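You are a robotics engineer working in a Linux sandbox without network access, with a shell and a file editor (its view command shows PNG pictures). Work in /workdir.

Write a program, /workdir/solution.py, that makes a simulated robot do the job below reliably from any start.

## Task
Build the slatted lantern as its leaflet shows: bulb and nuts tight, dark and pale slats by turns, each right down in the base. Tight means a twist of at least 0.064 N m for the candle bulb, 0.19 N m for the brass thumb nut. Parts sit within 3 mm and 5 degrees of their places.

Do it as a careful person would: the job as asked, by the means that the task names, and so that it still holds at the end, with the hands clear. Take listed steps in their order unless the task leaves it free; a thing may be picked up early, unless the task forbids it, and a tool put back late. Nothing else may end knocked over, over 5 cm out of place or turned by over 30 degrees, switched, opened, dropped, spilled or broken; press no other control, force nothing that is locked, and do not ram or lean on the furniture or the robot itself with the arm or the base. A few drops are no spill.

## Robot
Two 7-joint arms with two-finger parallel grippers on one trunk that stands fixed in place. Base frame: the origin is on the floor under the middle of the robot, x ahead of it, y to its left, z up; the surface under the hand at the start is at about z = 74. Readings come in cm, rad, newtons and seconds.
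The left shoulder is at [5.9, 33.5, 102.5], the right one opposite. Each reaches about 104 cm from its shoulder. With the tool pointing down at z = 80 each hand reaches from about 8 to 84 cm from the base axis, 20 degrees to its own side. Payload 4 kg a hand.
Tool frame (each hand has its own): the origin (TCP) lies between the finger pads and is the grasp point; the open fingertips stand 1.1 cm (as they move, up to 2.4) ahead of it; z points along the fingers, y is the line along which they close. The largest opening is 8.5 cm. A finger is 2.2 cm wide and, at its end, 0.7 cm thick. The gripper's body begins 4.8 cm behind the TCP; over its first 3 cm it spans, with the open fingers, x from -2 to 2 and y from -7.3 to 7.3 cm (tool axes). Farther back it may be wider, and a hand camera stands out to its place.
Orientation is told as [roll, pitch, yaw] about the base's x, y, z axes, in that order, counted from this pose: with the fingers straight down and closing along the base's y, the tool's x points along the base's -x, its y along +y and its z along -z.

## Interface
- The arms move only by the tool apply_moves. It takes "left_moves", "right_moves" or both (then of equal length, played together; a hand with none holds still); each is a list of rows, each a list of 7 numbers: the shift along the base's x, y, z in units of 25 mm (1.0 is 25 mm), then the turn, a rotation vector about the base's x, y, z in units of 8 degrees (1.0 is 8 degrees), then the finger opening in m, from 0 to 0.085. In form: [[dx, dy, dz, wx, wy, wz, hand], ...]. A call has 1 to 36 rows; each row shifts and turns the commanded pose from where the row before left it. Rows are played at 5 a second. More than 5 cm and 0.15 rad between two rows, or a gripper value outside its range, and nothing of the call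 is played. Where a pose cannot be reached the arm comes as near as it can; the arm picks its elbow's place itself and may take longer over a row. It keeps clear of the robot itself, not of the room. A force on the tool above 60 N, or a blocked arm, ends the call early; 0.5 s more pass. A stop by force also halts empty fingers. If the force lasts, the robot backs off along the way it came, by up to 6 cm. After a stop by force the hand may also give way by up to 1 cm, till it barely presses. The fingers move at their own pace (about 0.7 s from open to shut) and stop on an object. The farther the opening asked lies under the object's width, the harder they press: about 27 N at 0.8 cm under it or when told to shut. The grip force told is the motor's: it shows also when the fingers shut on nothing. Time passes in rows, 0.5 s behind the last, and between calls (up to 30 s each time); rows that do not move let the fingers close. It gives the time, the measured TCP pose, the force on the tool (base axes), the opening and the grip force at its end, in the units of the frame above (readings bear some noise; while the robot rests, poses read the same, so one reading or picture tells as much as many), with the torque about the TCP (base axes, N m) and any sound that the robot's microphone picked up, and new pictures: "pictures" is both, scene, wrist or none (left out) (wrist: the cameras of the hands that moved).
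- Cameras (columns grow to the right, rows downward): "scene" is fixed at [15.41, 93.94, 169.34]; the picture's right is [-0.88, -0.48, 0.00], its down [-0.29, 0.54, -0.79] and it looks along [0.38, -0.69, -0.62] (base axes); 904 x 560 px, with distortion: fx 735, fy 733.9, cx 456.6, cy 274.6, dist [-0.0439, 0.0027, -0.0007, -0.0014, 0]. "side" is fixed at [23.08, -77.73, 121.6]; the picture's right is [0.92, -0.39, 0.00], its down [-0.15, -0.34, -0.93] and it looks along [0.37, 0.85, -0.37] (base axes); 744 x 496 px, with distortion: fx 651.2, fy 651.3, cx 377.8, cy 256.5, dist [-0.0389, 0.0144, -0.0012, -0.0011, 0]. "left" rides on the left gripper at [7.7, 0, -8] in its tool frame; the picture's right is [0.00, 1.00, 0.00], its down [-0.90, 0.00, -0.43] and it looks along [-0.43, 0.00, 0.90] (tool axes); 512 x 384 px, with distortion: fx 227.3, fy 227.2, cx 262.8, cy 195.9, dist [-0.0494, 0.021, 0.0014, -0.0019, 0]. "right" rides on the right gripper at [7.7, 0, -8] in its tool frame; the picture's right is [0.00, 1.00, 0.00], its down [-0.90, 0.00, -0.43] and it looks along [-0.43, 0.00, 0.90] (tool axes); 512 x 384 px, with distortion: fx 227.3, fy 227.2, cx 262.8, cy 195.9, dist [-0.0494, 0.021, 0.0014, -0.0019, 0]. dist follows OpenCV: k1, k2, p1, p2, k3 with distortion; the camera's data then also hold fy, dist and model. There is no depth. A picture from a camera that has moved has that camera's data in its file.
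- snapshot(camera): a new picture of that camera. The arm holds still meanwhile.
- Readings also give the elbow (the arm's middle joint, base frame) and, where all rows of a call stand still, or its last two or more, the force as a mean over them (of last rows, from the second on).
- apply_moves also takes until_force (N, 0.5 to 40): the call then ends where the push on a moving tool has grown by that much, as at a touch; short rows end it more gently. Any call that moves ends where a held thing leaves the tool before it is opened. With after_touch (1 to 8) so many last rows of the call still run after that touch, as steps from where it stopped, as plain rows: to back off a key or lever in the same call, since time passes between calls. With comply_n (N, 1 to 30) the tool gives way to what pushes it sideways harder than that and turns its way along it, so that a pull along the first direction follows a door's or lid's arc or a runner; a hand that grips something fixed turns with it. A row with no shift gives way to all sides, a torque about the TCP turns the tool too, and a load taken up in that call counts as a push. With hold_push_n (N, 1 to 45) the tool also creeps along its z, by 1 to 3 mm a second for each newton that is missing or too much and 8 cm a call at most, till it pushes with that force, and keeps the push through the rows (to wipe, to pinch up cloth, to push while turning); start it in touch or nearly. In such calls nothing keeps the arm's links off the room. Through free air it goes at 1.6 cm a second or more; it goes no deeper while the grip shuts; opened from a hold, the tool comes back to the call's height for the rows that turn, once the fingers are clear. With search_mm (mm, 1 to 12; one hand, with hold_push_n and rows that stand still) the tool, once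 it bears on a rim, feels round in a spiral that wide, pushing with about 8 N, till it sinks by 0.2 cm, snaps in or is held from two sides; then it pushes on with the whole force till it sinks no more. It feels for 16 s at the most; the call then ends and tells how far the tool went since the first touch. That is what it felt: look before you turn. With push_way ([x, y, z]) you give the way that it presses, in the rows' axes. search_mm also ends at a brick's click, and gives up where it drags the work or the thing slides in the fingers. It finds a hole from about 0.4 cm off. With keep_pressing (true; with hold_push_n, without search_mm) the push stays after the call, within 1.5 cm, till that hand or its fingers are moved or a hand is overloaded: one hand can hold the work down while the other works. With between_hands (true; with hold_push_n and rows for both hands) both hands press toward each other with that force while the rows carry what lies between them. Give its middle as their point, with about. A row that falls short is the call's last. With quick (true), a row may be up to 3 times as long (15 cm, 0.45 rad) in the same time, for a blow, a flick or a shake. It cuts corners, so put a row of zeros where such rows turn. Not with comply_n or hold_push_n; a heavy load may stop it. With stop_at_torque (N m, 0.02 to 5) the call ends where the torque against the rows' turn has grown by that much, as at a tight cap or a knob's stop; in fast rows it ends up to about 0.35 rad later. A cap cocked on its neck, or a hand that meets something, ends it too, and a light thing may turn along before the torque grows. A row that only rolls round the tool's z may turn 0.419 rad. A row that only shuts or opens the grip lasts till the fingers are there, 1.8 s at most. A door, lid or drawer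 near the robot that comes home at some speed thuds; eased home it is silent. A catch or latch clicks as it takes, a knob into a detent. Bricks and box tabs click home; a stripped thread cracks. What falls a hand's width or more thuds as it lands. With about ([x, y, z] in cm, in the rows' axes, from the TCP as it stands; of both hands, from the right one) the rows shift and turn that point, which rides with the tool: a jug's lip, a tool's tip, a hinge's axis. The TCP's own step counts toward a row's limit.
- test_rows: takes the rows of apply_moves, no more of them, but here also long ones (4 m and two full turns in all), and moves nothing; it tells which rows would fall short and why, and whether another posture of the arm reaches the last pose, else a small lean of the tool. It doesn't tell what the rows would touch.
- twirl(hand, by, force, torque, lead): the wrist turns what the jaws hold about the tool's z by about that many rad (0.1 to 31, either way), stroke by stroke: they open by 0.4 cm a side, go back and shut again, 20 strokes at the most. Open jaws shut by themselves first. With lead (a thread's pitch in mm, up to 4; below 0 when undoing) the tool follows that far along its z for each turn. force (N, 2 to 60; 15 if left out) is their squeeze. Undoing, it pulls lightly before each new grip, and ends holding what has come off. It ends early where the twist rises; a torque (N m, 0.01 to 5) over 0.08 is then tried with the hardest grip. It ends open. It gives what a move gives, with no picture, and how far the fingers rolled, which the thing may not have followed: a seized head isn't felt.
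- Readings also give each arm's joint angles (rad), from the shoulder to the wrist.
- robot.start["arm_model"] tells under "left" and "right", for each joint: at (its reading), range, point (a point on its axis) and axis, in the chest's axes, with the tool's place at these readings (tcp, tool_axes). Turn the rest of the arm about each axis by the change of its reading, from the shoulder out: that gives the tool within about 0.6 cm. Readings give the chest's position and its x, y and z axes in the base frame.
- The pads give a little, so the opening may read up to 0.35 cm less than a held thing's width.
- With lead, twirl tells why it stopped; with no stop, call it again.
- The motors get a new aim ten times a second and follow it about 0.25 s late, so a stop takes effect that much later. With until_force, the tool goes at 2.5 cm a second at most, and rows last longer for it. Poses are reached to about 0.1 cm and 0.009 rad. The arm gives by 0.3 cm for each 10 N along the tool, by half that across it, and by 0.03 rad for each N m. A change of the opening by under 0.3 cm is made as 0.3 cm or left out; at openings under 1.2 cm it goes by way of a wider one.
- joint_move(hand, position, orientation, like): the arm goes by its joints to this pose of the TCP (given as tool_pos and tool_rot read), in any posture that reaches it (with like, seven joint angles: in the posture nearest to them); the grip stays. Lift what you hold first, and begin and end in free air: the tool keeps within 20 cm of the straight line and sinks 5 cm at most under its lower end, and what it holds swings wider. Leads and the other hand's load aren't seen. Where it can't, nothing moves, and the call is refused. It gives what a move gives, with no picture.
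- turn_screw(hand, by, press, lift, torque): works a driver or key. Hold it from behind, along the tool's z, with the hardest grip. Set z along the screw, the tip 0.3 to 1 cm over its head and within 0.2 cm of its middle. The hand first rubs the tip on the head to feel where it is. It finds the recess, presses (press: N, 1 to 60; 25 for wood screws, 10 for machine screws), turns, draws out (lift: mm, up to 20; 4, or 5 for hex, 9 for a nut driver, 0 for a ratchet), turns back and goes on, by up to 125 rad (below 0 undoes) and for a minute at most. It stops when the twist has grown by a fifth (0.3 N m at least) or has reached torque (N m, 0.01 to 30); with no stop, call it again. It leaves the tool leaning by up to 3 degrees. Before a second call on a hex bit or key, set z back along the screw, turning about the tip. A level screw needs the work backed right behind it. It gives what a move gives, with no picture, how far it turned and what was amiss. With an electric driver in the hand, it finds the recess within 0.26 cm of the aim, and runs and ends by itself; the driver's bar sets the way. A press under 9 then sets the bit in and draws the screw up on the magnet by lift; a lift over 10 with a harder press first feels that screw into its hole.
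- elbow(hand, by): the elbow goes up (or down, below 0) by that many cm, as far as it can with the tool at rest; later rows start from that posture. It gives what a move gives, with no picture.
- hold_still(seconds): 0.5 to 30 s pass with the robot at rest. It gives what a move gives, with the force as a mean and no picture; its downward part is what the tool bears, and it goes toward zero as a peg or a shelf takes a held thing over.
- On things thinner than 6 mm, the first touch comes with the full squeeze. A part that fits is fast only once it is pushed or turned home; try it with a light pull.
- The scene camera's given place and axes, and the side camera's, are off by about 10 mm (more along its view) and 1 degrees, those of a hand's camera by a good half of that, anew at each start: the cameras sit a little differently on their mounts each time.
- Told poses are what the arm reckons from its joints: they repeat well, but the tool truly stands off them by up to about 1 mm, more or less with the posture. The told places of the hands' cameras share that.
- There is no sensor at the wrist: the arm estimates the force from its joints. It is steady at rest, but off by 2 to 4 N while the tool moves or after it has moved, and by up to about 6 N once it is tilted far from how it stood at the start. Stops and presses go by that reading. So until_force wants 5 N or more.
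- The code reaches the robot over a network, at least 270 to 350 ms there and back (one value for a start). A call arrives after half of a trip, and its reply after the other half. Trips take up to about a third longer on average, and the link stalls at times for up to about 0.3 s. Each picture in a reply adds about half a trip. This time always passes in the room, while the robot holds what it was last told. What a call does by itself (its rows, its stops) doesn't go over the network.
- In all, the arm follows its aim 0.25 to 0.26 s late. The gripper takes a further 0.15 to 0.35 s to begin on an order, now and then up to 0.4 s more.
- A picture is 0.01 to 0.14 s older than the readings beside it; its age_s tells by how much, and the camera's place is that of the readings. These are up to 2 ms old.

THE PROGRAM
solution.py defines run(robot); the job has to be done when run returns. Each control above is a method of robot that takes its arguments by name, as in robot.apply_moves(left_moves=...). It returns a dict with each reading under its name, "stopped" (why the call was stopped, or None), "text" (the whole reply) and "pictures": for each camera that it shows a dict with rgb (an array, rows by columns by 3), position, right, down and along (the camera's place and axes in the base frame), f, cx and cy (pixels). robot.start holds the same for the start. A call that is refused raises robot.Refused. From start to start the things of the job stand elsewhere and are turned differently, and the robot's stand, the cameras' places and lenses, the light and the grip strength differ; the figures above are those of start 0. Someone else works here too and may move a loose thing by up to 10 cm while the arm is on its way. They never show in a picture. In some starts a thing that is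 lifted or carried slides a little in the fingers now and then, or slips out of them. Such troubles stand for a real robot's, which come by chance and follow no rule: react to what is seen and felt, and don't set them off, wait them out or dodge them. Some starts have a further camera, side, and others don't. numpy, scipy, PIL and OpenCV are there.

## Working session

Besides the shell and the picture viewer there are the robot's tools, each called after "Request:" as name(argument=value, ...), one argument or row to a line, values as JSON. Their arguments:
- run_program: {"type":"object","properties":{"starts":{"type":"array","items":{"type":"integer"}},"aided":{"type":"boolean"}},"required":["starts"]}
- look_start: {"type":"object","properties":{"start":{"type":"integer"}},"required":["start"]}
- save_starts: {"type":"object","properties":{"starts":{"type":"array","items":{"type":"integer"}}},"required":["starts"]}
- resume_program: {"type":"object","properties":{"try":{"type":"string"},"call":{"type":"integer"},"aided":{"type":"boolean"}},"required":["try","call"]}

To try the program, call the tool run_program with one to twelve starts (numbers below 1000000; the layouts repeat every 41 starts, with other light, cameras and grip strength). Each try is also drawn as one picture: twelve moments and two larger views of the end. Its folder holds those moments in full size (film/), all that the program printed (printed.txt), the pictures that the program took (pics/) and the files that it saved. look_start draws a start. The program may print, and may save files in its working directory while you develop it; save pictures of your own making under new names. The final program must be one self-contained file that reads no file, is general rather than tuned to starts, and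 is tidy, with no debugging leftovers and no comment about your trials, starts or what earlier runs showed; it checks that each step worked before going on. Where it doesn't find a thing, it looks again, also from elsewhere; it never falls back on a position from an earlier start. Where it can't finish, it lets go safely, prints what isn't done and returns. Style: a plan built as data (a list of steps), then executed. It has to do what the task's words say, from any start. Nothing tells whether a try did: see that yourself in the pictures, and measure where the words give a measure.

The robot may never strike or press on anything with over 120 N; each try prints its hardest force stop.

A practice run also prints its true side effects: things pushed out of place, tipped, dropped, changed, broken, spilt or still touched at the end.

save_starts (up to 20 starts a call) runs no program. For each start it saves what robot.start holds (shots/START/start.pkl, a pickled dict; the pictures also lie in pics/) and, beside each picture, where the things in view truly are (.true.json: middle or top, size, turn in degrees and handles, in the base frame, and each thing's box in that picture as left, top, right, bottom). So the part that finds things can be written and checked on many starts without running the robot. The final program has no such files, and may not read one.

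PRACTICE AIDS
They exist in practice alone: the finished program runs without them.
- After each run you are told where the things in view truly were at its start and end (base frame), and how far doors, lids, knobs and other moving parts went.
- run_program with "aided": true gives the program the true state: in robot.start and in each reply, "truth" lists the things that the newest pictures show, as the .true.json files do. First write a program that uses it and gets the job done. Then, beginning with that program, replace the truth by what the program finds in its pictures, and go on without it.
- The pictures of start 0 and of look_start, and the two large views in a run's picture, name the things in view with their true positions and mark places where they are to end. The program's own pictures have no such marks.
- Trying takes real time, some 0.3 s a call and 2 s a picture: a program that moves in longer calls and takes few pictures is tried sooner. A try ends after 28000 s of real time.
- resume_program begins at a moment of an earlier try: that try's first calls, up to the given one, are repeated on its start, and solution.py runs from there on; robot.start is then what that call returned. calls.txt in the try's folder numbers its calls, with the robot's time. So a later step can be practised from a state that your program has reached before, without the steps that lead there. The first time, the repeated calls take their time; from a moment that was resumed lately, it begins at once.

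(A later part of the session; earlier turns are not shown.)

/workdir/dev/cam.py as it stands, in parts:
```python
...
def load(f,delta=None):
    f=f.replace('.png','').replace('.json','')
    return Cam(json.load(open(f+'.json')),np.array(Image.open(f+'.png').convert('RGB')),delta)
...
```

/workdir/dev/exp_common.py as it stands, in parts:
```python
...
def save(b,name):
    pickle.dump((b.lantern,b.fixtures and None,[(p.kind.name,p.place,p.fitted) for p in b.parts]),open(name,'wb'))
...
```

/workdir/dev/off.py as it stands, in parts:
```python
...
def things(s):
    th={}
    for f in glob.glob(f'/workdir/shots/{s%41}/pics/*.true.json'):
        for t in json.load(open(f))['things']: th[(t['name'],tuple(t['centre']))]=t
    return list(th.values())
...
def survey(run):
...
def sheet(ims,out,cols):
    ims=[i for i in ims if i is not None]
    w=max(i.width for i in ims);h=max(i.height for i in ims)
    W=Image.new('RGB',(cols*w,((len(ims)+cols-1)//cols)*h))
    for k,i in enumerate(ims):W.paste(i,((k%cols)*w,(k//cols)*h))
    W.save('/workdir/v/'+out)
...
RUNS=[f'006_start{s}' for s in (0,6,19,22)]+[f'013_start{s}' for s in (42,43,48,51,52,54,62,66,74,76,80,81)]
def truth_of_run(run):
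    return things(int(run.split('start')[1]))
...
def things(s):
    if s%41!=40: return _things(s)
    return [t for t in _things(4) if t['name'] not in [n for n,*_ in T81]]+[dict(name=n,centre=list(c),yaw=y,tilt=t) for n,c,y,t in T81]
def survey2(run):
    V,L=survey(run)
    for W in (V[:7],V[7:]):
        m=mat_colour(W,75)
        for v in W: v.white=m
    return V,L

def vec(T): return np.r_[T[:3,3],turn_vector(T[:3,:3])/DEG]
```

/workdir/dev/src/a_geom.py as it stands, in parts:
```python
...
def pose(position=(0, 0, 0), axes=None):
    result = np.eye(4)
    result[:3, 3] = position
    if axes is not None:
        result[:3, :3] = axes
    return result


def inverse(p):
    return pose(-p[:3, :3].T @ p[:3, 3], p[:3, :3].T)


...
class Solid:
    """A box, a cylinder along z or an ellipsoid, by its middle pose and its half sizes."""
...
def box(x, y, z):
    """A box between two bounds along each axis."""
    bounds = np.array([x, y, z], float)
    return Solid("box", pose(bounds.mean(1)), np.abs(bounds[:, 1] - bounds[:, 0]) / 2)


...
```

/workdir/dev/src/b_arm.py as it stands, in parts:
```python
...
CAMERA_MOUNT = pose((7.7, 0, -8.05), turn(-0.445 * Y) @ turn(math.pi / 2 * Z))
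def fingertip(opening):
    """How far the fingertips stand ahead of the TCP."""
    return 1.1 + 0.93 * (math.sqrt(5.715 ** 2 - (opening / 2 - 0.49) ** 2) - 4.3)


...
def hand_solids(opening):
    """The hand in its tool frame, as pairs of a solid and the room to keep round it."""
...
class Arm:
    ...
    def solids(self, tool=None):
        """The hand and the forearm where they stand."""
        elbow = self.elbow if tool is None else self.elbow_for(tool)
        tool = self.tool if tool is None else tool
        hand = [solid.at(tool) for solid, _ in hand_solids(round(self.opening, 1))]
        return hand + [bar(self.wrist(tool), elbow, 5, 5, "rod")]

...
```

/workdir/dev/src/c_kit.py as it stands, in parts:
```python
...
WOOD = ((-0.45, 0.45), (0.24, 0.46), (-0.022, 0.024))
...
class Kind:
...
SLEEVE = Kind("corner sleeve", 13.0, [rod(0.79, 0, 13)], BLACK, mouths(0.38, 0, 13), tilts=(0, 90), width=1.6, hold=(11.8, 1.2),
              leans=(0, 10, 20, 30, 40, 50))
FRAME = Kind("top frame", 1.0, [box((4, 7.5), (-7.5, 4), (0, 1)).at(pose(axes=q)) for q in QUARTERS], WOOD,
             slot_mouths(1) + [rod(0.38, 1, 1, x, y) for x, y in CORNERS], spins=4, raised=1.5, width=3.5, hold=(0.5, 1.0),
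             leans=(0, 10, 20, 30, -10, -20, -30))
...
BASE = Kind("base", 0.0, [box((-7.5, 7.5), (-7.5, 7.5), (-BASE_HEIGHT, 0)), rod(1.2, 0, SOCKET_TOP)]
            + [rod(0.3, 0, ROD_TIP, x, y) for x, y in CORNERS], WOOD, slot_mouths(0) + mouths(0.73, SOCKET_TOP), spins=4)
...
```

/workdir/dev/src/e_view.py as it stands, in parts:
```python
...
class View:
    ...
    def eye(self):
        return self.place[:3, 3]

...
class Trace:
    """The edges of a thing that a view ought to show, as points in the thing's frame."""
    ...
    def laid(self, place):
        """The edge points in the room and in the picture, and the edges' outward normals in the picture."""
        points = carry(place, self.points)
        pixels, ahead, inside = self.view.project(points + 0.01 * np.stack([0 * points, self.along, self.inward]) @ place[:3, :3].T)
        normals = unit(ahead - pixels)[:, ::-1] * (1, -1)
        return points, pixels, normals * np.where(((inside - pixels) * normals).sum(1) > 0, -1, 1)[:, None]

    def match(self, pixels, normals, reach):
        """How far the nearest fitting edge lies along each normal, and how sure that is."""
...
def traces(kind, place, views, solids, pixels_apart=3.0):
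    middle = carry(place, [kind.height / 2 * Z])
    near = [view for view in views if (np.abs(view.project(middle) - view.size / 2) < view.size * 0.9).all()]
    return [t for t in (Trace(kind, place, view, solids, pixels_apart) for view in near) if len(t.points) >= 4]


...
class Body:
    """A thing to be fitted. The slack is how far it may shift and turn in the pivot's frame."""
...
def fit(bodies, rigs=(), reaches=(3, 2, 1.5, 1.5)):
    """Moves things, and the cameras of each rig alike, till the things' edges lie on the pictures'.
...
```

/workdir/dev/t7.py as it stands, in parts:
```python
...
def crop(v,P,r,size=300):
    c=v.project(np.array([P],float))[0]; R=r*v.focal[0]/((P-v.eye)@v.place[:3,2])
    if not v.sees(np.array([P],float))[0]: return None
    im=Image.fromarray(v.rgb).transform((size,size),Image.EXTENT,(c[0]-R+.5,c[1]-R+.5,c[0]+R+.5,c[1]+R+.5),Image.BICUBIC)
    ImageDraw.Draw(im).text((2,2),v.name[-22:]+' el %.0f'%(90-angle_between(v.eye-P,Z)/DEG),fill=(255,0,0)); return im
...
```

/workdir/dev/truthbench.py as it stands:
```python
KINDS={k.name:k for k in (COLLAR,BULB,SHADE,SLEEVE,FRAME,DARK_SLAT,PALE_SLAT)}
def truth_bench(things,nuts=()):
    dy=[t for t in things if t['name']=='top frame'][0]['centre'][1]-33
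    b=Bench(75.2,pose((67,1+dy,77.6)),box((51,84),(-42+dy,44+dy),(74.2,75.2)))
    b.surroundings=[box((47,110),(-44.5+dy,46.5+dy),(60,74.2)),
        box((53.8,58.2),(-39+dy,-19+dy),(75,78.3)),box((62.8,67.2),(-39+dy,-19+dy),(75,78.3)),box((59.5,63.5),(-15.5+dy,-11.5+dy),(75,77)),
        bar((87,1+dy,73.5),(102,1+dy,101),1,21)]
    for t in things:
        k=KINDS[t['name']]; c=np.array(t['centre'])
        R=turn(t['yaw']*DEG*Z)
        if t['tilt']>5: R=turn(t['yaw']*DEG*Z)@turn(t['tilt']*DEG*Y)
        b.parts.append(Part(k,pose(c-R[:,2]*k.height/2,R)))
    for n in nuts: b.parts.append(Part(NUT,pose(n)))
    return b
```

```bash
cd /workdir/dev; export OMP_NUM_THREADS=1 OPENBLAS_NUM_THREADS=1; cat > t16.py <<'E'
from off import *
V,L=survey(sys.argv[1])
sheet([Image.fromarray(v.rgb) for v in V[:12]],'a.png',3)
E
python t16.py 013_start42; cat o1.txt o2.txt
```

```text
006_start0  base 2s: 77 e0.9 ;[ 51.25 -41.75] [83.75 43.75]  frame 1s: 72 e0.9 ; t rack 5s: 25 77.9,35.6,75.7 ; 23 75.2,38.4,75.8 ;| 22  t4; holder 0s: 69 61.5,-13.4,76.5 ;
 sleeve 1s: 72 e1.0 ; 72 e0.8 ; 65 e0.8 ; 57 e1.1 ;| 14  ;  shade 1s: 25 e7.0 ;| 18  ; k slat 4s: 57 e1.2 ; 53 e1.0 ; 43 e4.9 ; 41 e5.5 ;| 22  ; e slat 5s: 59 e0.7 ; 56 e0.9 ; 52 e0.9 ; 33 54.9,-30.4,82.5 t3;| 33  ;
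 collar 1s: 69 e0.6 ; e bulb 3s: 29 84.8,15.7,77.0 t97;| 27  t75; mb nut 9s: 80 79.3,-20.1,75.9 ; 76 54.7,22.1,75.9 ; 56 49.0,-5.8,74.9 t33; 44 49.1,15.6,75.1 t84;| 16  t90;
006_start6  base 2s: 74 e1.1 ;[ 51.25 -41.75] [83.75 43.75]  frame 1s: 73 e1.0 ; t rack 4s: 52 65.1,-29.1,76.9 ; 25 67.4,35.6,75.7 t4; holder 1s: 43 61.6,-13.6,76.3 ;| 25  t3;
 sleeve 1s: 84 e1.0 ; 75 e0.5 ; 73 e0.9 ; 63 e0.8 ;  shade 1s: 17 53.5,-0.6,80.2 ;| 15  t3; k slat 4s: 50 e1.7 ; 50 e1.8 ; 43 e4.3 ; 43 e3.3 ;| 22  ; e slat 5s: 57 e1.6 ; 53 e1.4 ; 52 e4.0 ; 33 55.3,-27.3,83.6 ;| 28  ;
 collar 1s: 77 e1.3 t25; e bulb 3s: 29 84.8,-11.8,76.7 t97;| 26  t78; mb nut 5s: 79 57.3,13.8,75.9 ; 75 55.2,-5.7,75.9 t3; 73 71.6,-21.9,75.9 ; 56 49.5,17.1,75.0 t91;| 45  t91;
006_start19  base 1s: 65 e0.4 ;[ 51.25 -41.5 ] [83.5  43.75]  frame 1s: 63 e0.5 ; t rack 4s: 51 64.9,-28.9,77.0 ; 27 77.9,35.6,75.8 t4;| 22  ; holder 0s: 60 61.4,-13.5,76.5 ;
 sleeve 1s: 65 e0.8 ; 61 e1.5 ; 59 e0.9 ; 49 e0.3 ;| 12  ;  shade 1s: 17 65.9,17.9,81.2 t3;| 14  ; k slat 4s: 48 e3.4 ; 45 e2.1 ; 42 e0.4 ; 41 e2.2 ;| 26  ; e slat 5s: 47 e1.0 ; 47 e0.9 ; 46 e0.8 ; 30 54.2,-27.5,83.2 ;| 26  ;
 collar 1s: 74 e2.1 t4; e bulb 3s: 56 e2.9 t50;| 24  t75; mb nut 7s: 72 82.9,-20.3,75.9 ; 67 56.8,18.5,75.9 ; 61 54.0,12.0,76.0 ; 57 51.4,-14.1,76.0 ;
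006_start22  base 1s: 75 e0.6 ;[ 51.25 -31.75] [83.75 53.75]  frame 1s: 74 e0.6 ; t rack 4s: 26 77.9,35.4,75.7 t4; 16 66.7,34.3,75.0 t7; holder 0s: 74 61.5,-13.5,76.5 ;
 sleeve 0s: 80 e0.8 ; 78 e1.0 ; 75 e0.8 ; 72 e0.7 ;  shade 1s: 18 63.1,14.7,79.3 ;| 17  ; k slat 4s: 56 e0.6 ; 48 e0.6 ; 44 e4.4 ; 44 e0.4 ;| 23  t3; e slat 5s: 59 e0.6 ; 52 e0.5 ; 29 50.6,21.4,83.9 ; 28 66.7,-23.0,82.8 t3;| 21  ;
 collar 1s: 75 e0.9 t4; e bulb 3s: 26 84.3,17.6,77.1 t76;| 26  t96; mb nut 6s: 80 81.7,-21.1,75.9 ; 78 54.0,11.9,75.9 ; 78 54.0,17.9,75.9 ; 76 53.5,-7.6,75.9 ;
013_start42  base 2s: 75 e1.9 ;[ 51.25 -41.75] [83.75 43.5 ]  frame 1s: 71 e2.0 ; t rack 4s: 55 65.1,-29.2,76.9 ; 44 65.1,-26.3,77.0 ;| 27  ; holder 0s: 69 61.6,-13.7,76.5 ;
 sleeve 1s: 81 e1.4 ; 74 e1.6 ; 72 e2.0 ; 63 e1.9 ;  shade 1s: 19 66.8,21.2,79.5 t4;| 17  ; k slat 4s: 53 e2.2 ; 52 e1.8 ; 50 e2.4 ; 41 e2.3 ;| 24  ; e slat 5s: 65 e2.2 ; 60 e2.4 ; 55 e2.2 ; 32 54.4,-29.1,83.0 ;| 29  ;
 collar 1s: 67 e1.5 t3; e bulb 3s: 28 84.3,6.4,77.5 t101;| 27  t79; mb nut 6s: 74 54.1,11.8,76.0 ; 73 78.9,-23.3,76.0 ; 71 52.4,18.2,76.0 ; 50 49.6,-8.6,75.1 t177;
013_start43  base 2s: 79 e1.0 ;[ 51.25 -36.75] [83.5  48.75]  frame 1s: 78 e0.9 ; t rack 5s: 28 77.9,35.5,75.9 t3; 23 67.3,35.4,75.9 t5; holder 0s: 69 61.4,-13.6,76.6 ;
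 sleeve 1s: 71 e0.9 ; 69 e1.5 ; 67 e1.3 ; 65 e1.4 ;  shade 1s: 28 58.5,14.8,80.0 ;| 15  ; k slat 4s: 57 e1.9 ; 46 e2.3 ; 40 e2.0 ; 28 55.6,-31.1,82.6 ;| 24  ; e slat 5s: 61 e1.6 ; 53 e1.8 ; 37 54.8,-23.0,84.5 ; 37 54.0,-36.2,82.6 ;| 34  ;
 collar 1s: 66 e0.6 ; e bulb 3s: 28 84.3,-21.0,77.4 t96;| 28  t102; mb nut 5s: 84 82.9,-18.3,76.0 ; 80 53.7,23.0,76.0 ; 73 57.5,-11.7,76.0 ; 72 47.7,12.2,74.6 t5;| 32  t89;
013_start48  base 1s: 66 e2.1 ;[ 51.25 -41.75] [83.75 43.75]  frame 1s: 68 e1.4 ; t rack 5s: 50 64.9,-29.1,77.0 t3; 24 77.9,35.5,75.8 t3;| 24  ; holder 1s: 58 61.5,-13.6,76.4 ;| 31  ;
 sleeve 1s: 73 e0.8 ; 69 e0.9 ; 64 e0.8 ; 57 e0.8 ;| 16  ;  shade 1s: 23 69.4,17.5,79.2 ;| 19  ; k slat 4s: 48 e1.8 ; 45 e1.2 ; 43 e3.1 ; 42 e1.6 ;| 24  ; e slat 5s: 51 e1.5 ; 50 e0.5 ; 41 e6.0 ; 26 50.5,30.9,83.3 ;| 26  ;
 collar 1s: 65 e1.7 t3; e bulb 3s: 24 84.3,16.2,77.2 t99;| 24  t77; mb nut 5s: 71 52.4,19.3,75.8 ; 68 54.0,11.9,75.8 ; 64 51.9,-6.3,75.9 t3; 61 73.9,-16.0,75.9 ;| 37  t136;
013_start51  base 1s: 68 e1.9 ;[ 51.25 -52.  ] [83.75 33.75]  frame 1s: 65 e2.0 ; t rack 5s: 18 67.3,36.7,74.4 ; 16 75.9,27.3,75.2 t4;| 12  ; holder 1s: 45 61.5,-13.7,76.3 ;| 31  t6;
 sleeve 1s: 64 e3.6 ; 55 e4.0 ; 50 e2.5 ; 49 e3.4 ;| 15  ;  shade 1s: 19 53.3,31.5,79.6 ;| 17  ; k slat 4s: 50 e3.6 ; 47 e4.9 ; 47 e3.0 ; 45 e3.4 ;| 23  ; e slat 5s: 57 e3.4 ; 51 e3.6 ; 35 55.5,-27.1,83.3 ; 24 50.5,-25.7,83.5 ;| 24  ;
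 collar 1s: 66 e2.4 t3; e bulb 3s: 29 84.5,7.7,77.2 t75;| 27  t77; mb nut 9s: 74 82.7,-16.5,76.0 ; 65 51.3,-10.1,76.0 t4; 64 54.0,11.9,76.0 ; 50 52.1,21.5,76.7 t35;| 16  t90;
```

View /workdir/v/a.png

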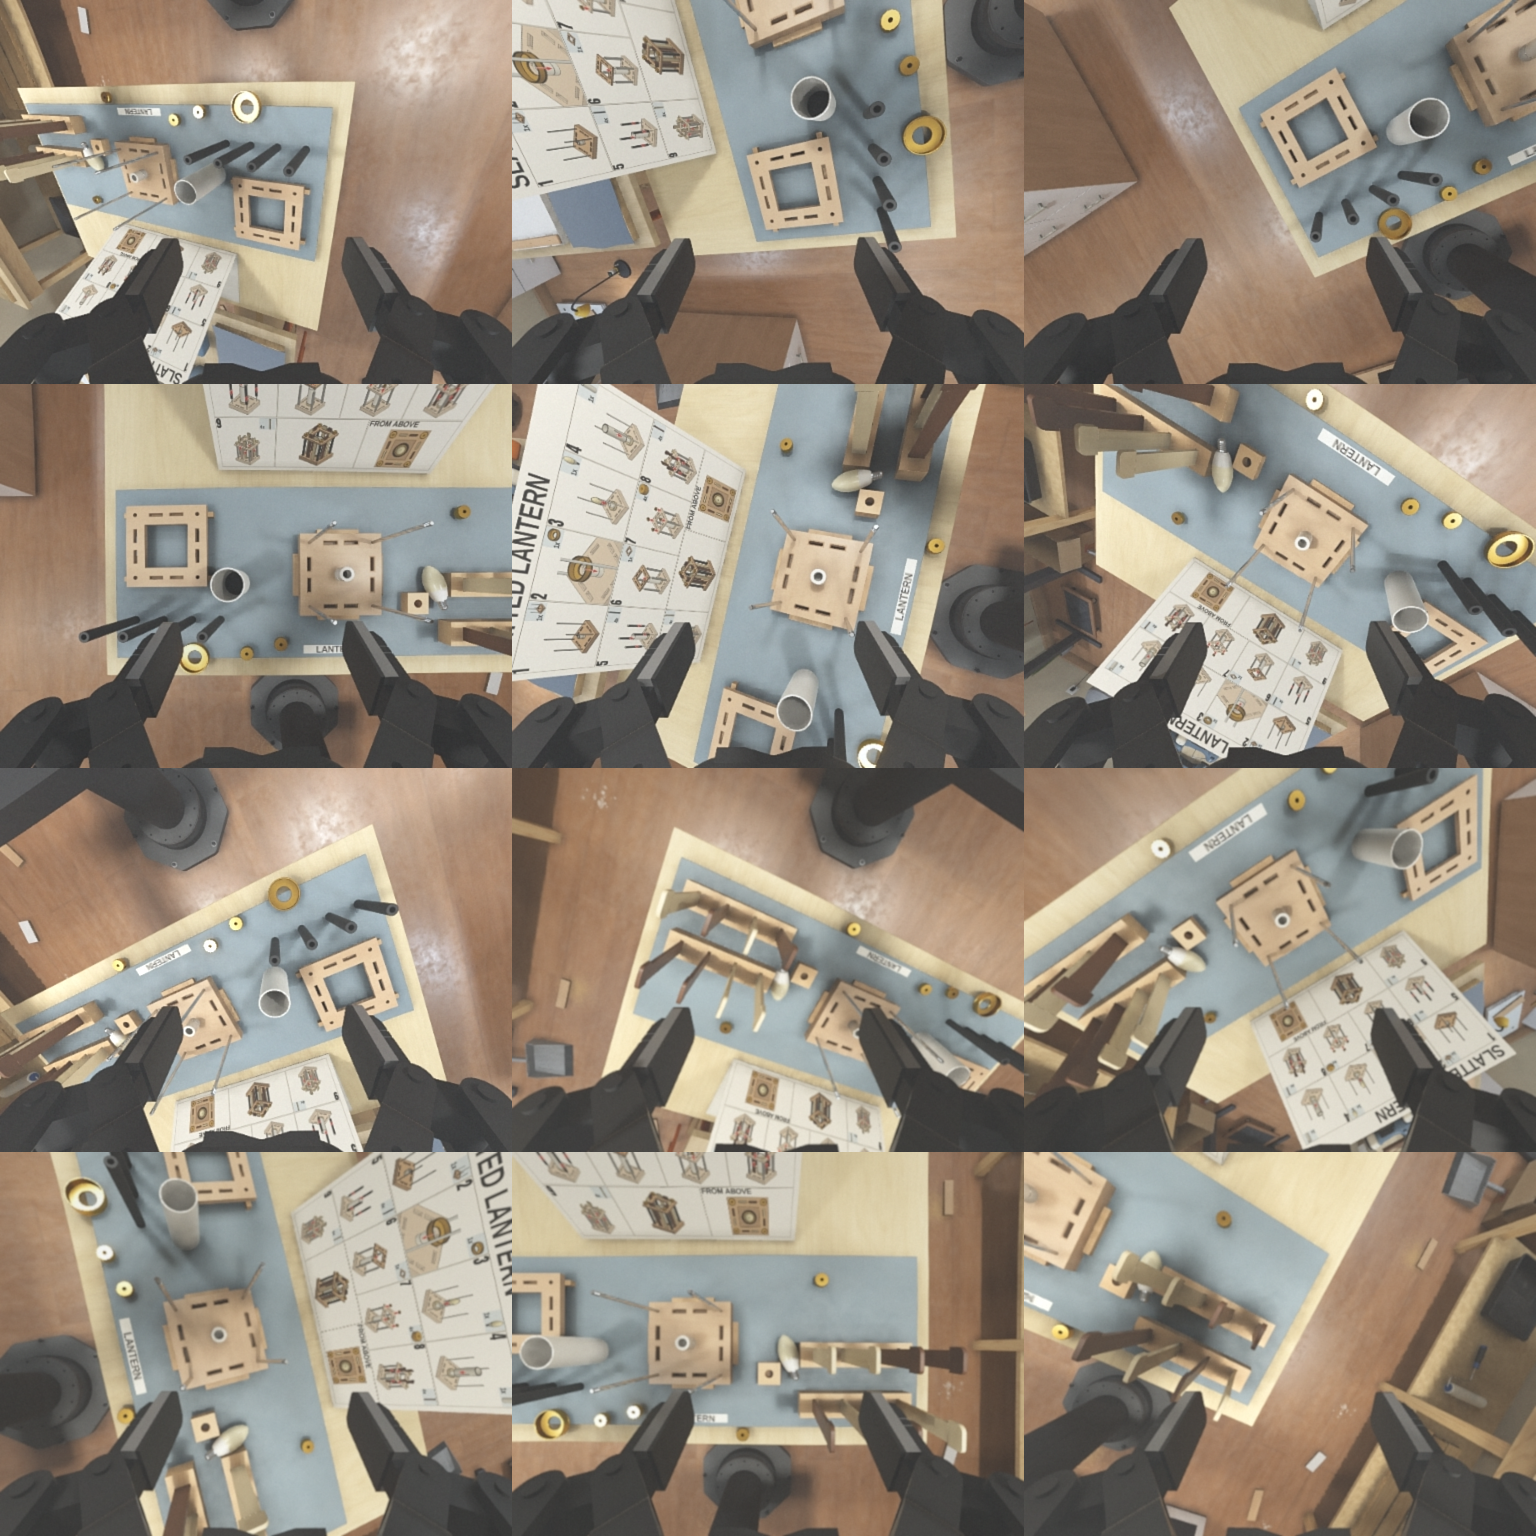

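```bash
cd /workdir/dev; export OMP_NUM_THREADS=1 OPENBLAS_NUM_THREADS=1; cat > t17.py <<'E'
from off import *
for run in RUNS:
    V,L=survey2(run); tb=truth_bench(truth_of_run(run)); t0=time.time()
    ps=[p for p in tb.parts if p.kind in (FRAME,SLEEVE)]
    rigs=[(V[:7],(.5,.5,.5,.01,.01,.01)),(V[7:],(.5,.5,.5,.01,.01,.01))]
    tot=[np.eye(4)]*2
    for it in range(2):
        bodies=[Body(BASE,tb.lantern,V,[s for p in tb.parts for s in p.solids()])]+[Body(p.kind,p.place,V,tb.things(p),(.03,.03,.03,.002,.002,.003)) for p in ps]
        m=fit(bodies,rigs); tot=[a@b for a,b in zip(tot,m)]
    print(run,vec(tot[0]),vec(tot[1]),np.array([b.agreement for b in bodies]),'%.1f'%(time.time()-t0))
    np.save(f'cache/{run}_true.npy',np.array([L['left']@tot[0],L['right']@tot[1]]))
E
python t17.py
```

```text
006_start0 [ 0.    0.01 -0.12  0.   -0.01  0.07] [-0.05  0.01  0.04  0.01  0.05 -0.01] [0.76 0.77 0.75 0.71 0.69 0.7 ] 1.0
006_start6 [ 0.02 -0.01  0.03 -0.01  0.01  0.11] [ 0.04  0.09 -0.11  0.1  -0.05  0.03] [0.71 0.77 0.85 0.81 0.73 0.75] 1.1
006_start19 [ 0.02  0.11 -0.15  0.08 -0.01  0.06] [ 0.12 -0.08  0.11 -0.07 -0.17  0.09] [0.72 0.74 0.73 0.7  0.64 0.65] 1.1
006_start22 [-0.06  0.   -0.04 -0.    0.06 -0.  ] [-0.02  0.   -0.08 -0.01 -0.01 -0.06] [0.77 0.77 0.86 0.77 0.82 0.79] 1.0
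013_start42 [ 0.01  0.05  0.09  0.05  0.09 -0.01] [-0.04 -0.16 -0.25 -0.22  0.07 -0.19] [0.64 0.73 0.79 0.74 0.69 0.64] 1.1
013_start43 [-0.05 -0.11  0.07 -0.14  0.08 -0.03] [ 0.07 -0.07  0.04 -0.07 -0.05  0.01] [0.77 0.78 0.77 0.77 0.75 0.73] 1.1
013_start48 [ 0.05  0.11 -0.08  0.14 -0.05  0.05] [ 0.34 -0.25 -0.24 -0.31 -0.29  0.22] [0.7  0.74 0.8  0.78 0.69 0.71] 1.1
013_start51 [-0.03 -0.02  0.31  0.02  0.06 -0.16] [-0.04 -0.12 -0.11 -0.07  0.05 -0.27] [0.66 0.74 0.82 0.71 0.67 0.69] 1.2
013_start52 [-0.    0.01  0.01  0.02  0.01  0.08] [ 0.03 -0.09 -0.   -0.08 -0.03 -0.09] [0.79 0.8  0.86 0.8  0.71 0.76] 1.1
013_start54 [-0.13  0.03 -0.03  0.07  0.16  0.12] [ 0.21  0.1  -0.13  0.12 -0.19  0.34] [0.71 0.73 0.69 0.62 0.67 0.69] 1.0
013_start62 [ 0.    0.02 -0.12  0.01 -0.04  0.1 ] [-0.11  0.14  0.08  0.15  0.06  0.02] [0.66 0.78 0.84 0.75 0.71 0.74] 1.1
013_start66 [-0.04  0.   -0.16 -0.01  0.02  0.05] [-0.06  0.06  0.12  0.13  0.03 -0.14] [0.67 0.75 0.76 0.69 0.67 0.66] 1.1
013_start74 [ 0.05 -0.03  0.06 -0.01 -0.04  0.1 ] [-0.02  0.05 -0.16  0.09  0.03 -0.12] [0.67 0.77 0.82 0.73 0.73 0.77] 1.2
013_start76 [-0.01 -0.06  0.06 -0.02  0.02 -0.  ] [ 0.03  0.05  0.11  0.05 -0.06  0.11] [0.8  0.79 0.86 0.79 0.82 0.82] 1.0
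013_start80 [-0.09  0.07 -0.31  0.01  0.04  0.02] [ 0.02  0.06  0.24  0.07 -0.08  0.19] [0.68 0.77 0.85 0.7  0.72 0.76] 1.2
013_start81 [-0.08 -0.08  0.57  0.1   0.3  -0.24] [ 0.01 -0.14  0.38 -0.07 -0.05  0.07] [0.69 0.63 0.62 0.55 0.54 0.59] 1.1
```

```bash
cd /workdir/dev; export OMP_NUM_THREADS=1 OPENBLAS_NUM_THREADS=1; cat > t14.py <<'E'
from off import *
ims=[]
PADS=Kind('pads',0,[s for s,_ in hand_solids(8.5)[:12:6]],WOOD)
for run,k in (('013_start43',3),('013_start52',4),('013_start76',11)):
    V,L=survey(run); M=np.load(f'cache/{run}_true.npy'); v=V[k]; v.place=v.told@M[k//7]
    tool=v.told@inverse(CAMERA_MOUNT); v.screens=[]
    t=Trace(PADS,tool,v,[]); P=t.laid(tool)[1]
    for x0 in (105,325):
        im=Image.fromarray(v.rgb).crop((x0,215,x0+95,335)).point(lambda p:255*(p/255)**.6).resize((475,600),Image.BICUBIC); d=ImageDraw.Draw(im)
        for p in (P-(x0,215)+.5)*5: d.rectangle([p[0]-.6,p[1]-.6,p[0]+.6,p[1]+.6],fill=(255,0,0))
        ims.append(im)
sheet([ims[i] for i in (0,2,4,1,3,5)],'a.png',3); print(fingertip(8.5))
E
python t14.py
```

```text
1.103634540212234
```

View /workdir/v/a.png

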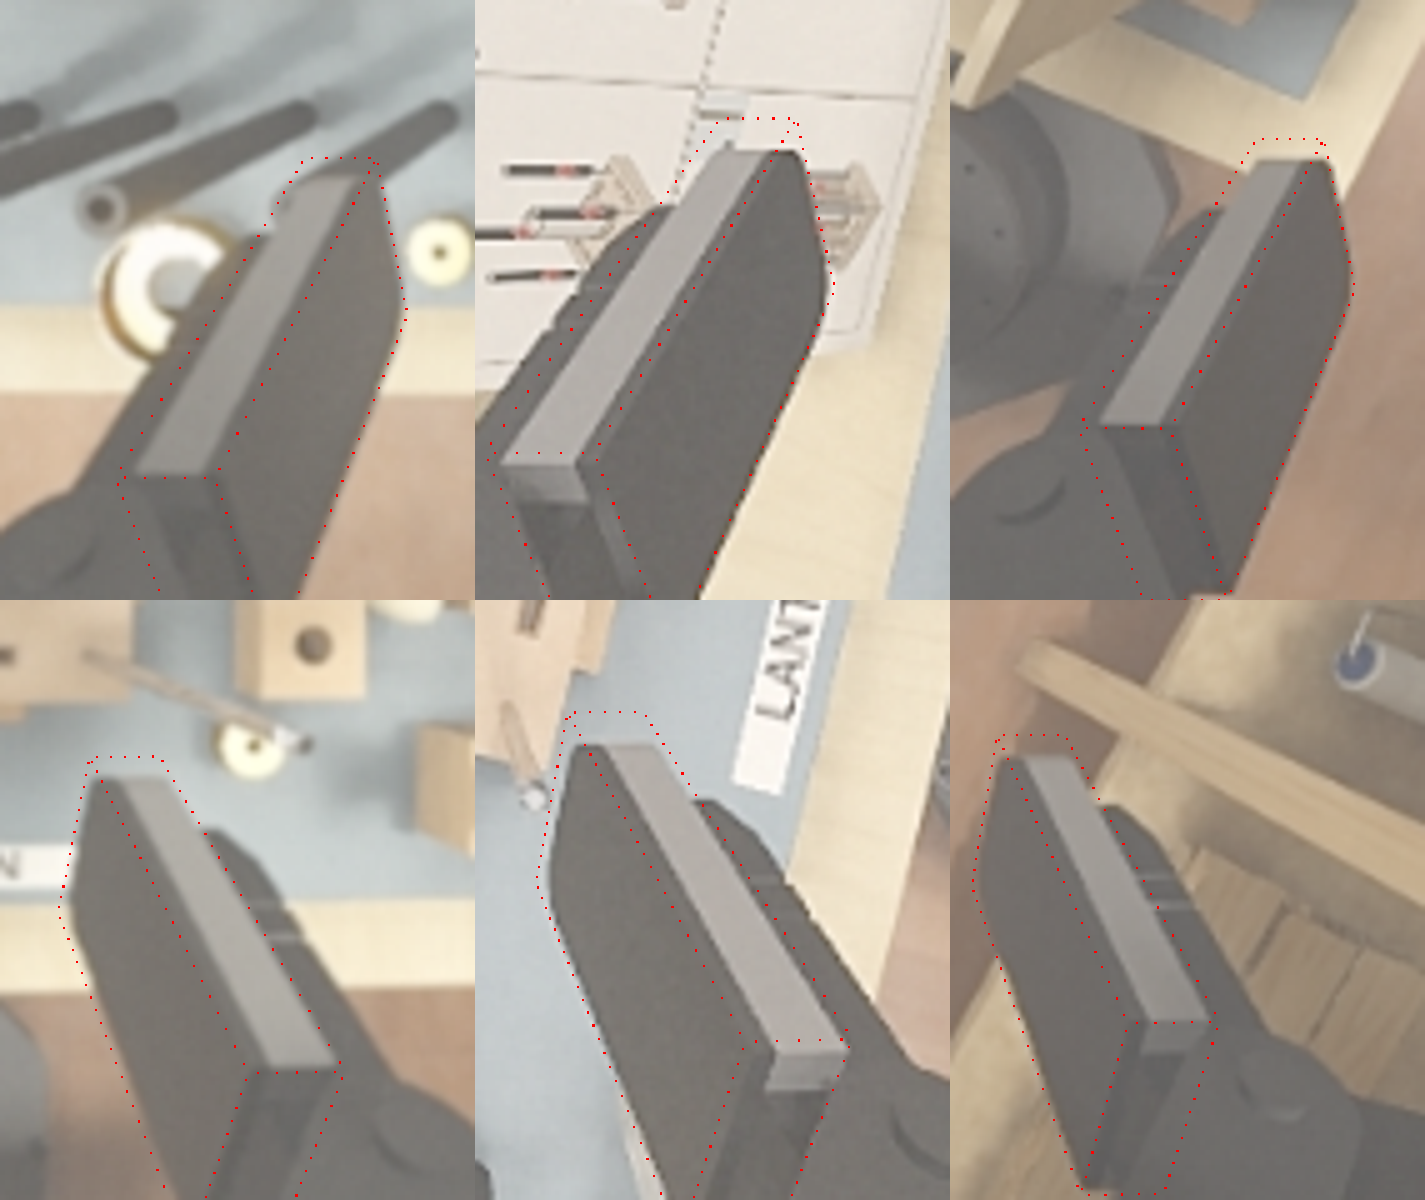

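```bash
cd /workdir/dev; export OMP_NUM_THREADS=1 OPENBLAS_NUM_THREADS=1; cat >> off.py <<'E'
def survey3(run):
    V,L=survey2(run); M=np.load(f'/workdir/dev/cache/{run}_true.npy')
    for k,v in enumerate(V): v.place=v.told@M[k//7]
    return V
def agree(kind,place,views,solids,reach=3,sig=1.3):
    a=w=0
    for t in traces(kind,place,views,solids):
        _,px,n=t.laid(place); o,s=t.match(px,n,reach); a+=(t.weight*s*np.exp(-(o/sig)**2)).sum(); w+=t.weight.sum()
    return a/(w+1e-6)
def csearch(f,p,steps,rounds=3):
    p=dict(p); best=f(p)
    for r in range(rounds):
        for k in steps:
            for d in (1,-1):
                while True:
                    q=dict(p); q[k]+=d*steps[k]/2**r; v=f(q)
                    if v>best: best,p=v,q
                    else: break
        print({k:round(float(v),3) for k,v in p.items()},round(best,3),flush=True)
    return p
E
cat > t18.py <<'E'
from off import *
W=[]
for run in RUNS:
    V=survey3(run)
    for k in (1,4,8,11): V[k].screens=[]; W.append(V[k])
def kind(p):
    return Kind('pads',0,[box((-p['hx'],p['hx']),(s*p['yi'],s*p['yo']),(p['zb'],p['zt'])) for s in (-1,1)],WOOD)
def f(p):
    k=kind(p); return np.mean([agree(k,v.told@inverse(CAMERA_MOUNT),[v],[],4,2) for v in W])
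p=csearch(f,dict(hx=1.0,yi=4.26,yo=4.95,zb=-2.8,zt=0.9),dict(hx=.06,yi=.04,yo=.04,zb=.06,zt=.1))
k=kind(p); ims=[]
for v in (W[21],W[33],W[55]):
    tool=v.told@inverse(CAMERA_MOUNT)
    t=Trace(k,tool,v,[]); P=t.laid(tool)[1]
    for x0 in (105,325):
        im=Image.fromarray(v.rgb).crop((x0,215,x0+95,365)).point(lambda p:255*(p/255)**.6).resize((380,600),Image.BICUBIC); d=ImageDraw.Draw(im)
        for p in (P-(x0,215)+.5)*4: d.rectangle([p[0]-.6,p[1]-.6,p[0]+.6,p[1]+.6],fill=(255,0,0))
        ims.append(im)
sheet([ims[i] for i in (0,2,4,1,3,5)],'a.png',3)
E
time python t18.py
```

```text
{'hx': 1.06, 'yi': 4.22, 'yo': 4.95, 'zb': -2.74, 'zt': 0.8} 0.499
{'hx': 1.03, 'yi': 4.2, 'yo': 4.95, 'zb': -2.74, 'zt': 0.8} 0.503
{'hx': 1.03, 'yi': 4.21, 'yo': 4.96, 'zb': -2.725, 'zt': 0.825} 0.506
real	0m12.584s
user	0m12.273s
sys	0m0.292s
```

View /workdir/v/a.png

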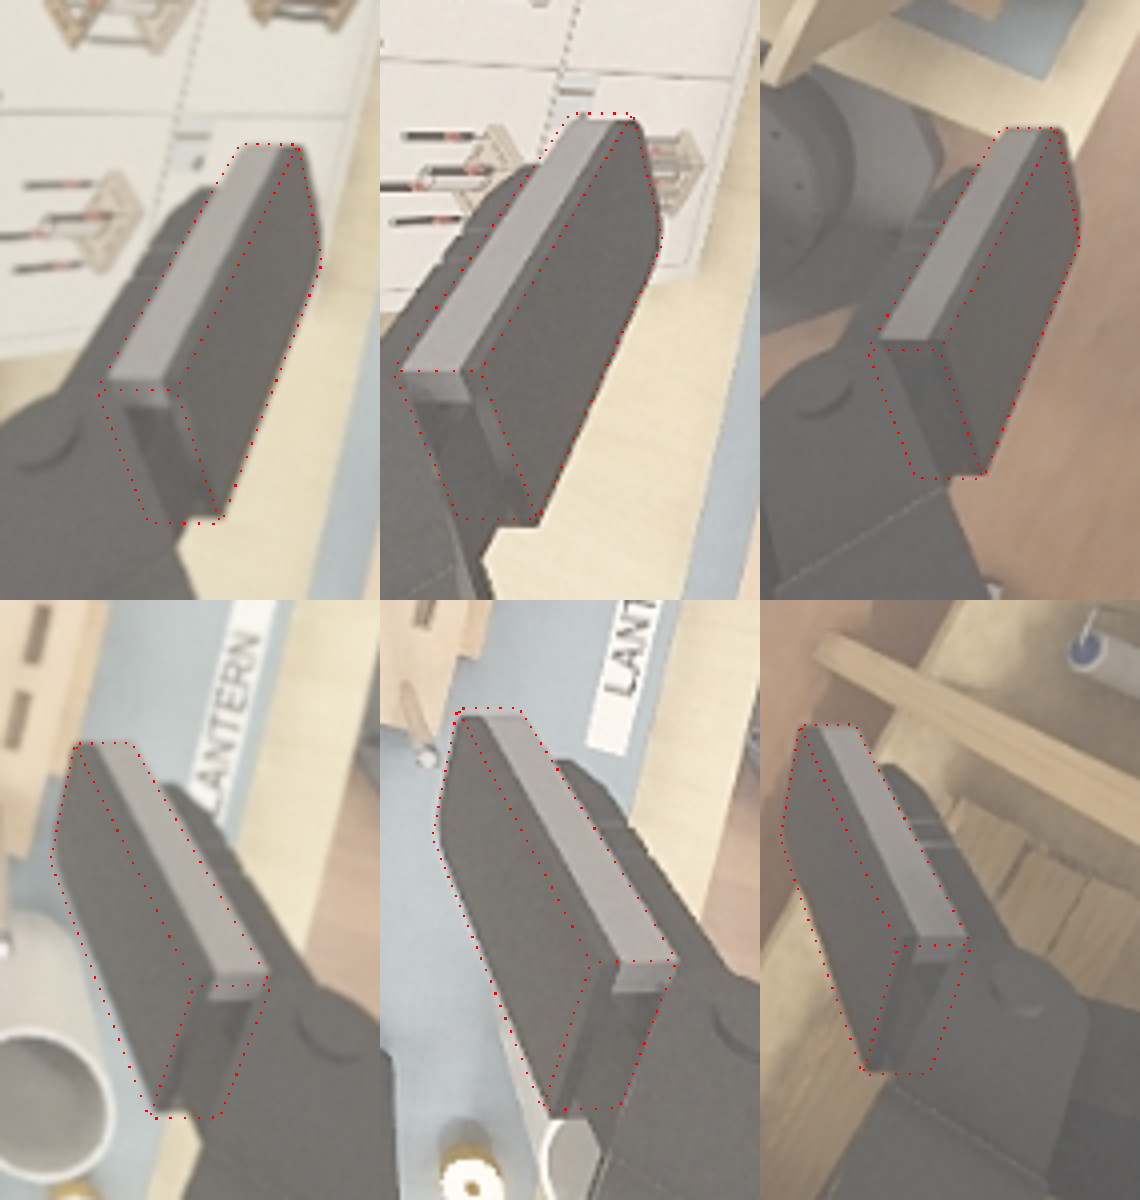

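```bash
cd /workdir/dev; export OMP_NUM_THREADS=1 OPENBLAS_NUM_THREADS=1; cat > t18.py <<'E'
from off import *
S=[(survey3(run),truth_bench(truth_of_run(run))) for run in RUNS]
def kind(p):
    return Kind('pads',0,[box((-p['hx'],p['hx']),(s*p['yi'],s*p['yo']),(p['zb'],p['zt'])) for s in (-1,1)],WOOD,
      [Solid('box',pose((p['hx'],s*(p['ym']+p['yo'])/2,(p['zb']+p['zt'])/2)),np.array([0,(p['yo']-p['ym'])/2,(p['zt']-p['zb'])/2])) for s in (-1,1)])
import copy
def bare(v):
    w=copy.copy(v); w.screens=[]; return w
p=dict(hx=1.06,yi=4.22,ym=4.43,yo=4.93,zb=-2.8,zt=0.83)
for it in range(3):
    W=[bare(V[k]) for V,_ in S for k in (1,4,8,11)]
    def f(p):
        k=kind(p); return np.mean([agree(k,v.told@inverse(CAMERA_MOUNT),[v],[],3,2 if it==0 else 1) for v in W])
    p=csearch(f,p,dict(hx=.04,yi=.03,ym=.03,yo=.03,zb=.04,zt=.05),2)
    k=kind(p); M=[]
    for V,tb in S:
        B=[bare(v) for v in V]; ps=[q for q in tb.parts if q.kind in (FRAME,SLEEVE)]
        bodies=[Body(BASE,tb.lantern,V,[s for q in tb.parts for s in q.solids()],(.05,.05,.05,.001,.001,.001))]+[Body(q.kind,q.place,V,tb.things(q),(.05,.05,.05,.002,.002,.003)) for q in ps]
        bodies+=[Body(k,v.told@inverse(CAMERA_MOUNT),[v],[]) for v in B]
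        m=fit(bodies,[(V[:7]+B[:7],(.5,.5,.5,.01,.01,.01)),(V[7:]+B[7:],(.5,.5,.5,.01,.01,.01))]); M+=[vec(x) for x in m]
    M=np.array(M); print(M.mean(0),M.std(0),np.array([b.agreement for b in bodies[:9]]))
T=np.array([vec(inverse(V[k].told)@V[k].place) for V,_ in S for k in (0,7)]); print('mount errors',T.mean(0),T.std(0))
ims=[]
for v in (W[21],W[33],W[55]):
    tool=v.told@inverse(CAMERA_MOUNT)
    t=Trace(k,tool,v,[]); P=t.laid(tool)[1]
    for x0 in (105,325):
        im=Image.fromarray(v.rgb).crop((x0,215,x0+95,365)).point(lambda p:255*(p/255)**.6).resize((380,600),Image.BICUBIC); d=ImageDraw.Draw(im)
        for p in (P-(x0,215)+.5)*4: d.rectangle([p[0]-.6,p[1]-.6,p[0]+.6,p[1]+.6],fill=(255,0,0))
        ims.append(im)
sheet([ims[i] for i in (0,2,4,1,3,5)],'a.png',3)
E
time python t18.py
```

```text
{'hx': 1.02, 'yi': 4.22, 'ym': 4.43, 'yo': 4.96, 'zb': -2.72, 'zt': 0.83} 0.51
{'hx': 1.04, 'yi': 4.22, 'ym': 4.43, 'yo': 4.945, 'zb': -2.72, 'zt': 0.855} 0.511
[-0.05  0.03  0.02  0.04  0.05  0.01] [0.05 0.09 0.07 0.11 0.06 0.06] [0.71 0.67 0.8  0.74 0.62 0.66 0.56 0.56 0.59]
{'hx': 1.04, 'yi': 4.22, 'ym': 4.43, 'yo': 4.945, 'zb': -2.72, 'zt': 0.905} 0.607
{'hx': 1.04, 'yi': 4.22, 'ym': 4.43, 'yo': 4.945, 'zb': -2.72, 'zt': 0.905} 0.607
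[-0.   -0.    0.01  0.    0.    0.  ] [0.01 0.02 0.02 0.03 0.01 0.01] [0.71 0.67 0.8  0.74 0.61 0.66 0.58 0.59 0.63]
{'hx': 1.04, 'yi': 4.22, 'ym': 4.43, 'yo': 4.945, 'zb': -2.72, 'zt': 0.905} 0.623
{'hx': 1.04, 'yi': 4.22, 'ym': 4.43, 'yo': 4.945, 'zb': -2.72, 'zt': 0.93} 0.624
[-0.   -0.01  0.01 -0.01  0.   -0.  ] [0.   0.01 0.01 0.01 0.   0.  ] [0.71 0.67 0.8  0.74 0.61 0.66 0.59 0.6  0.64]
mount errors [-0.04  0.03  0.06  0.08  0.11  0.  ] [0.29 0.27 0.69 0.31 0.38 0.36]
real	1m17.232s
user	1m15.333s
sys	0m1.355s
```

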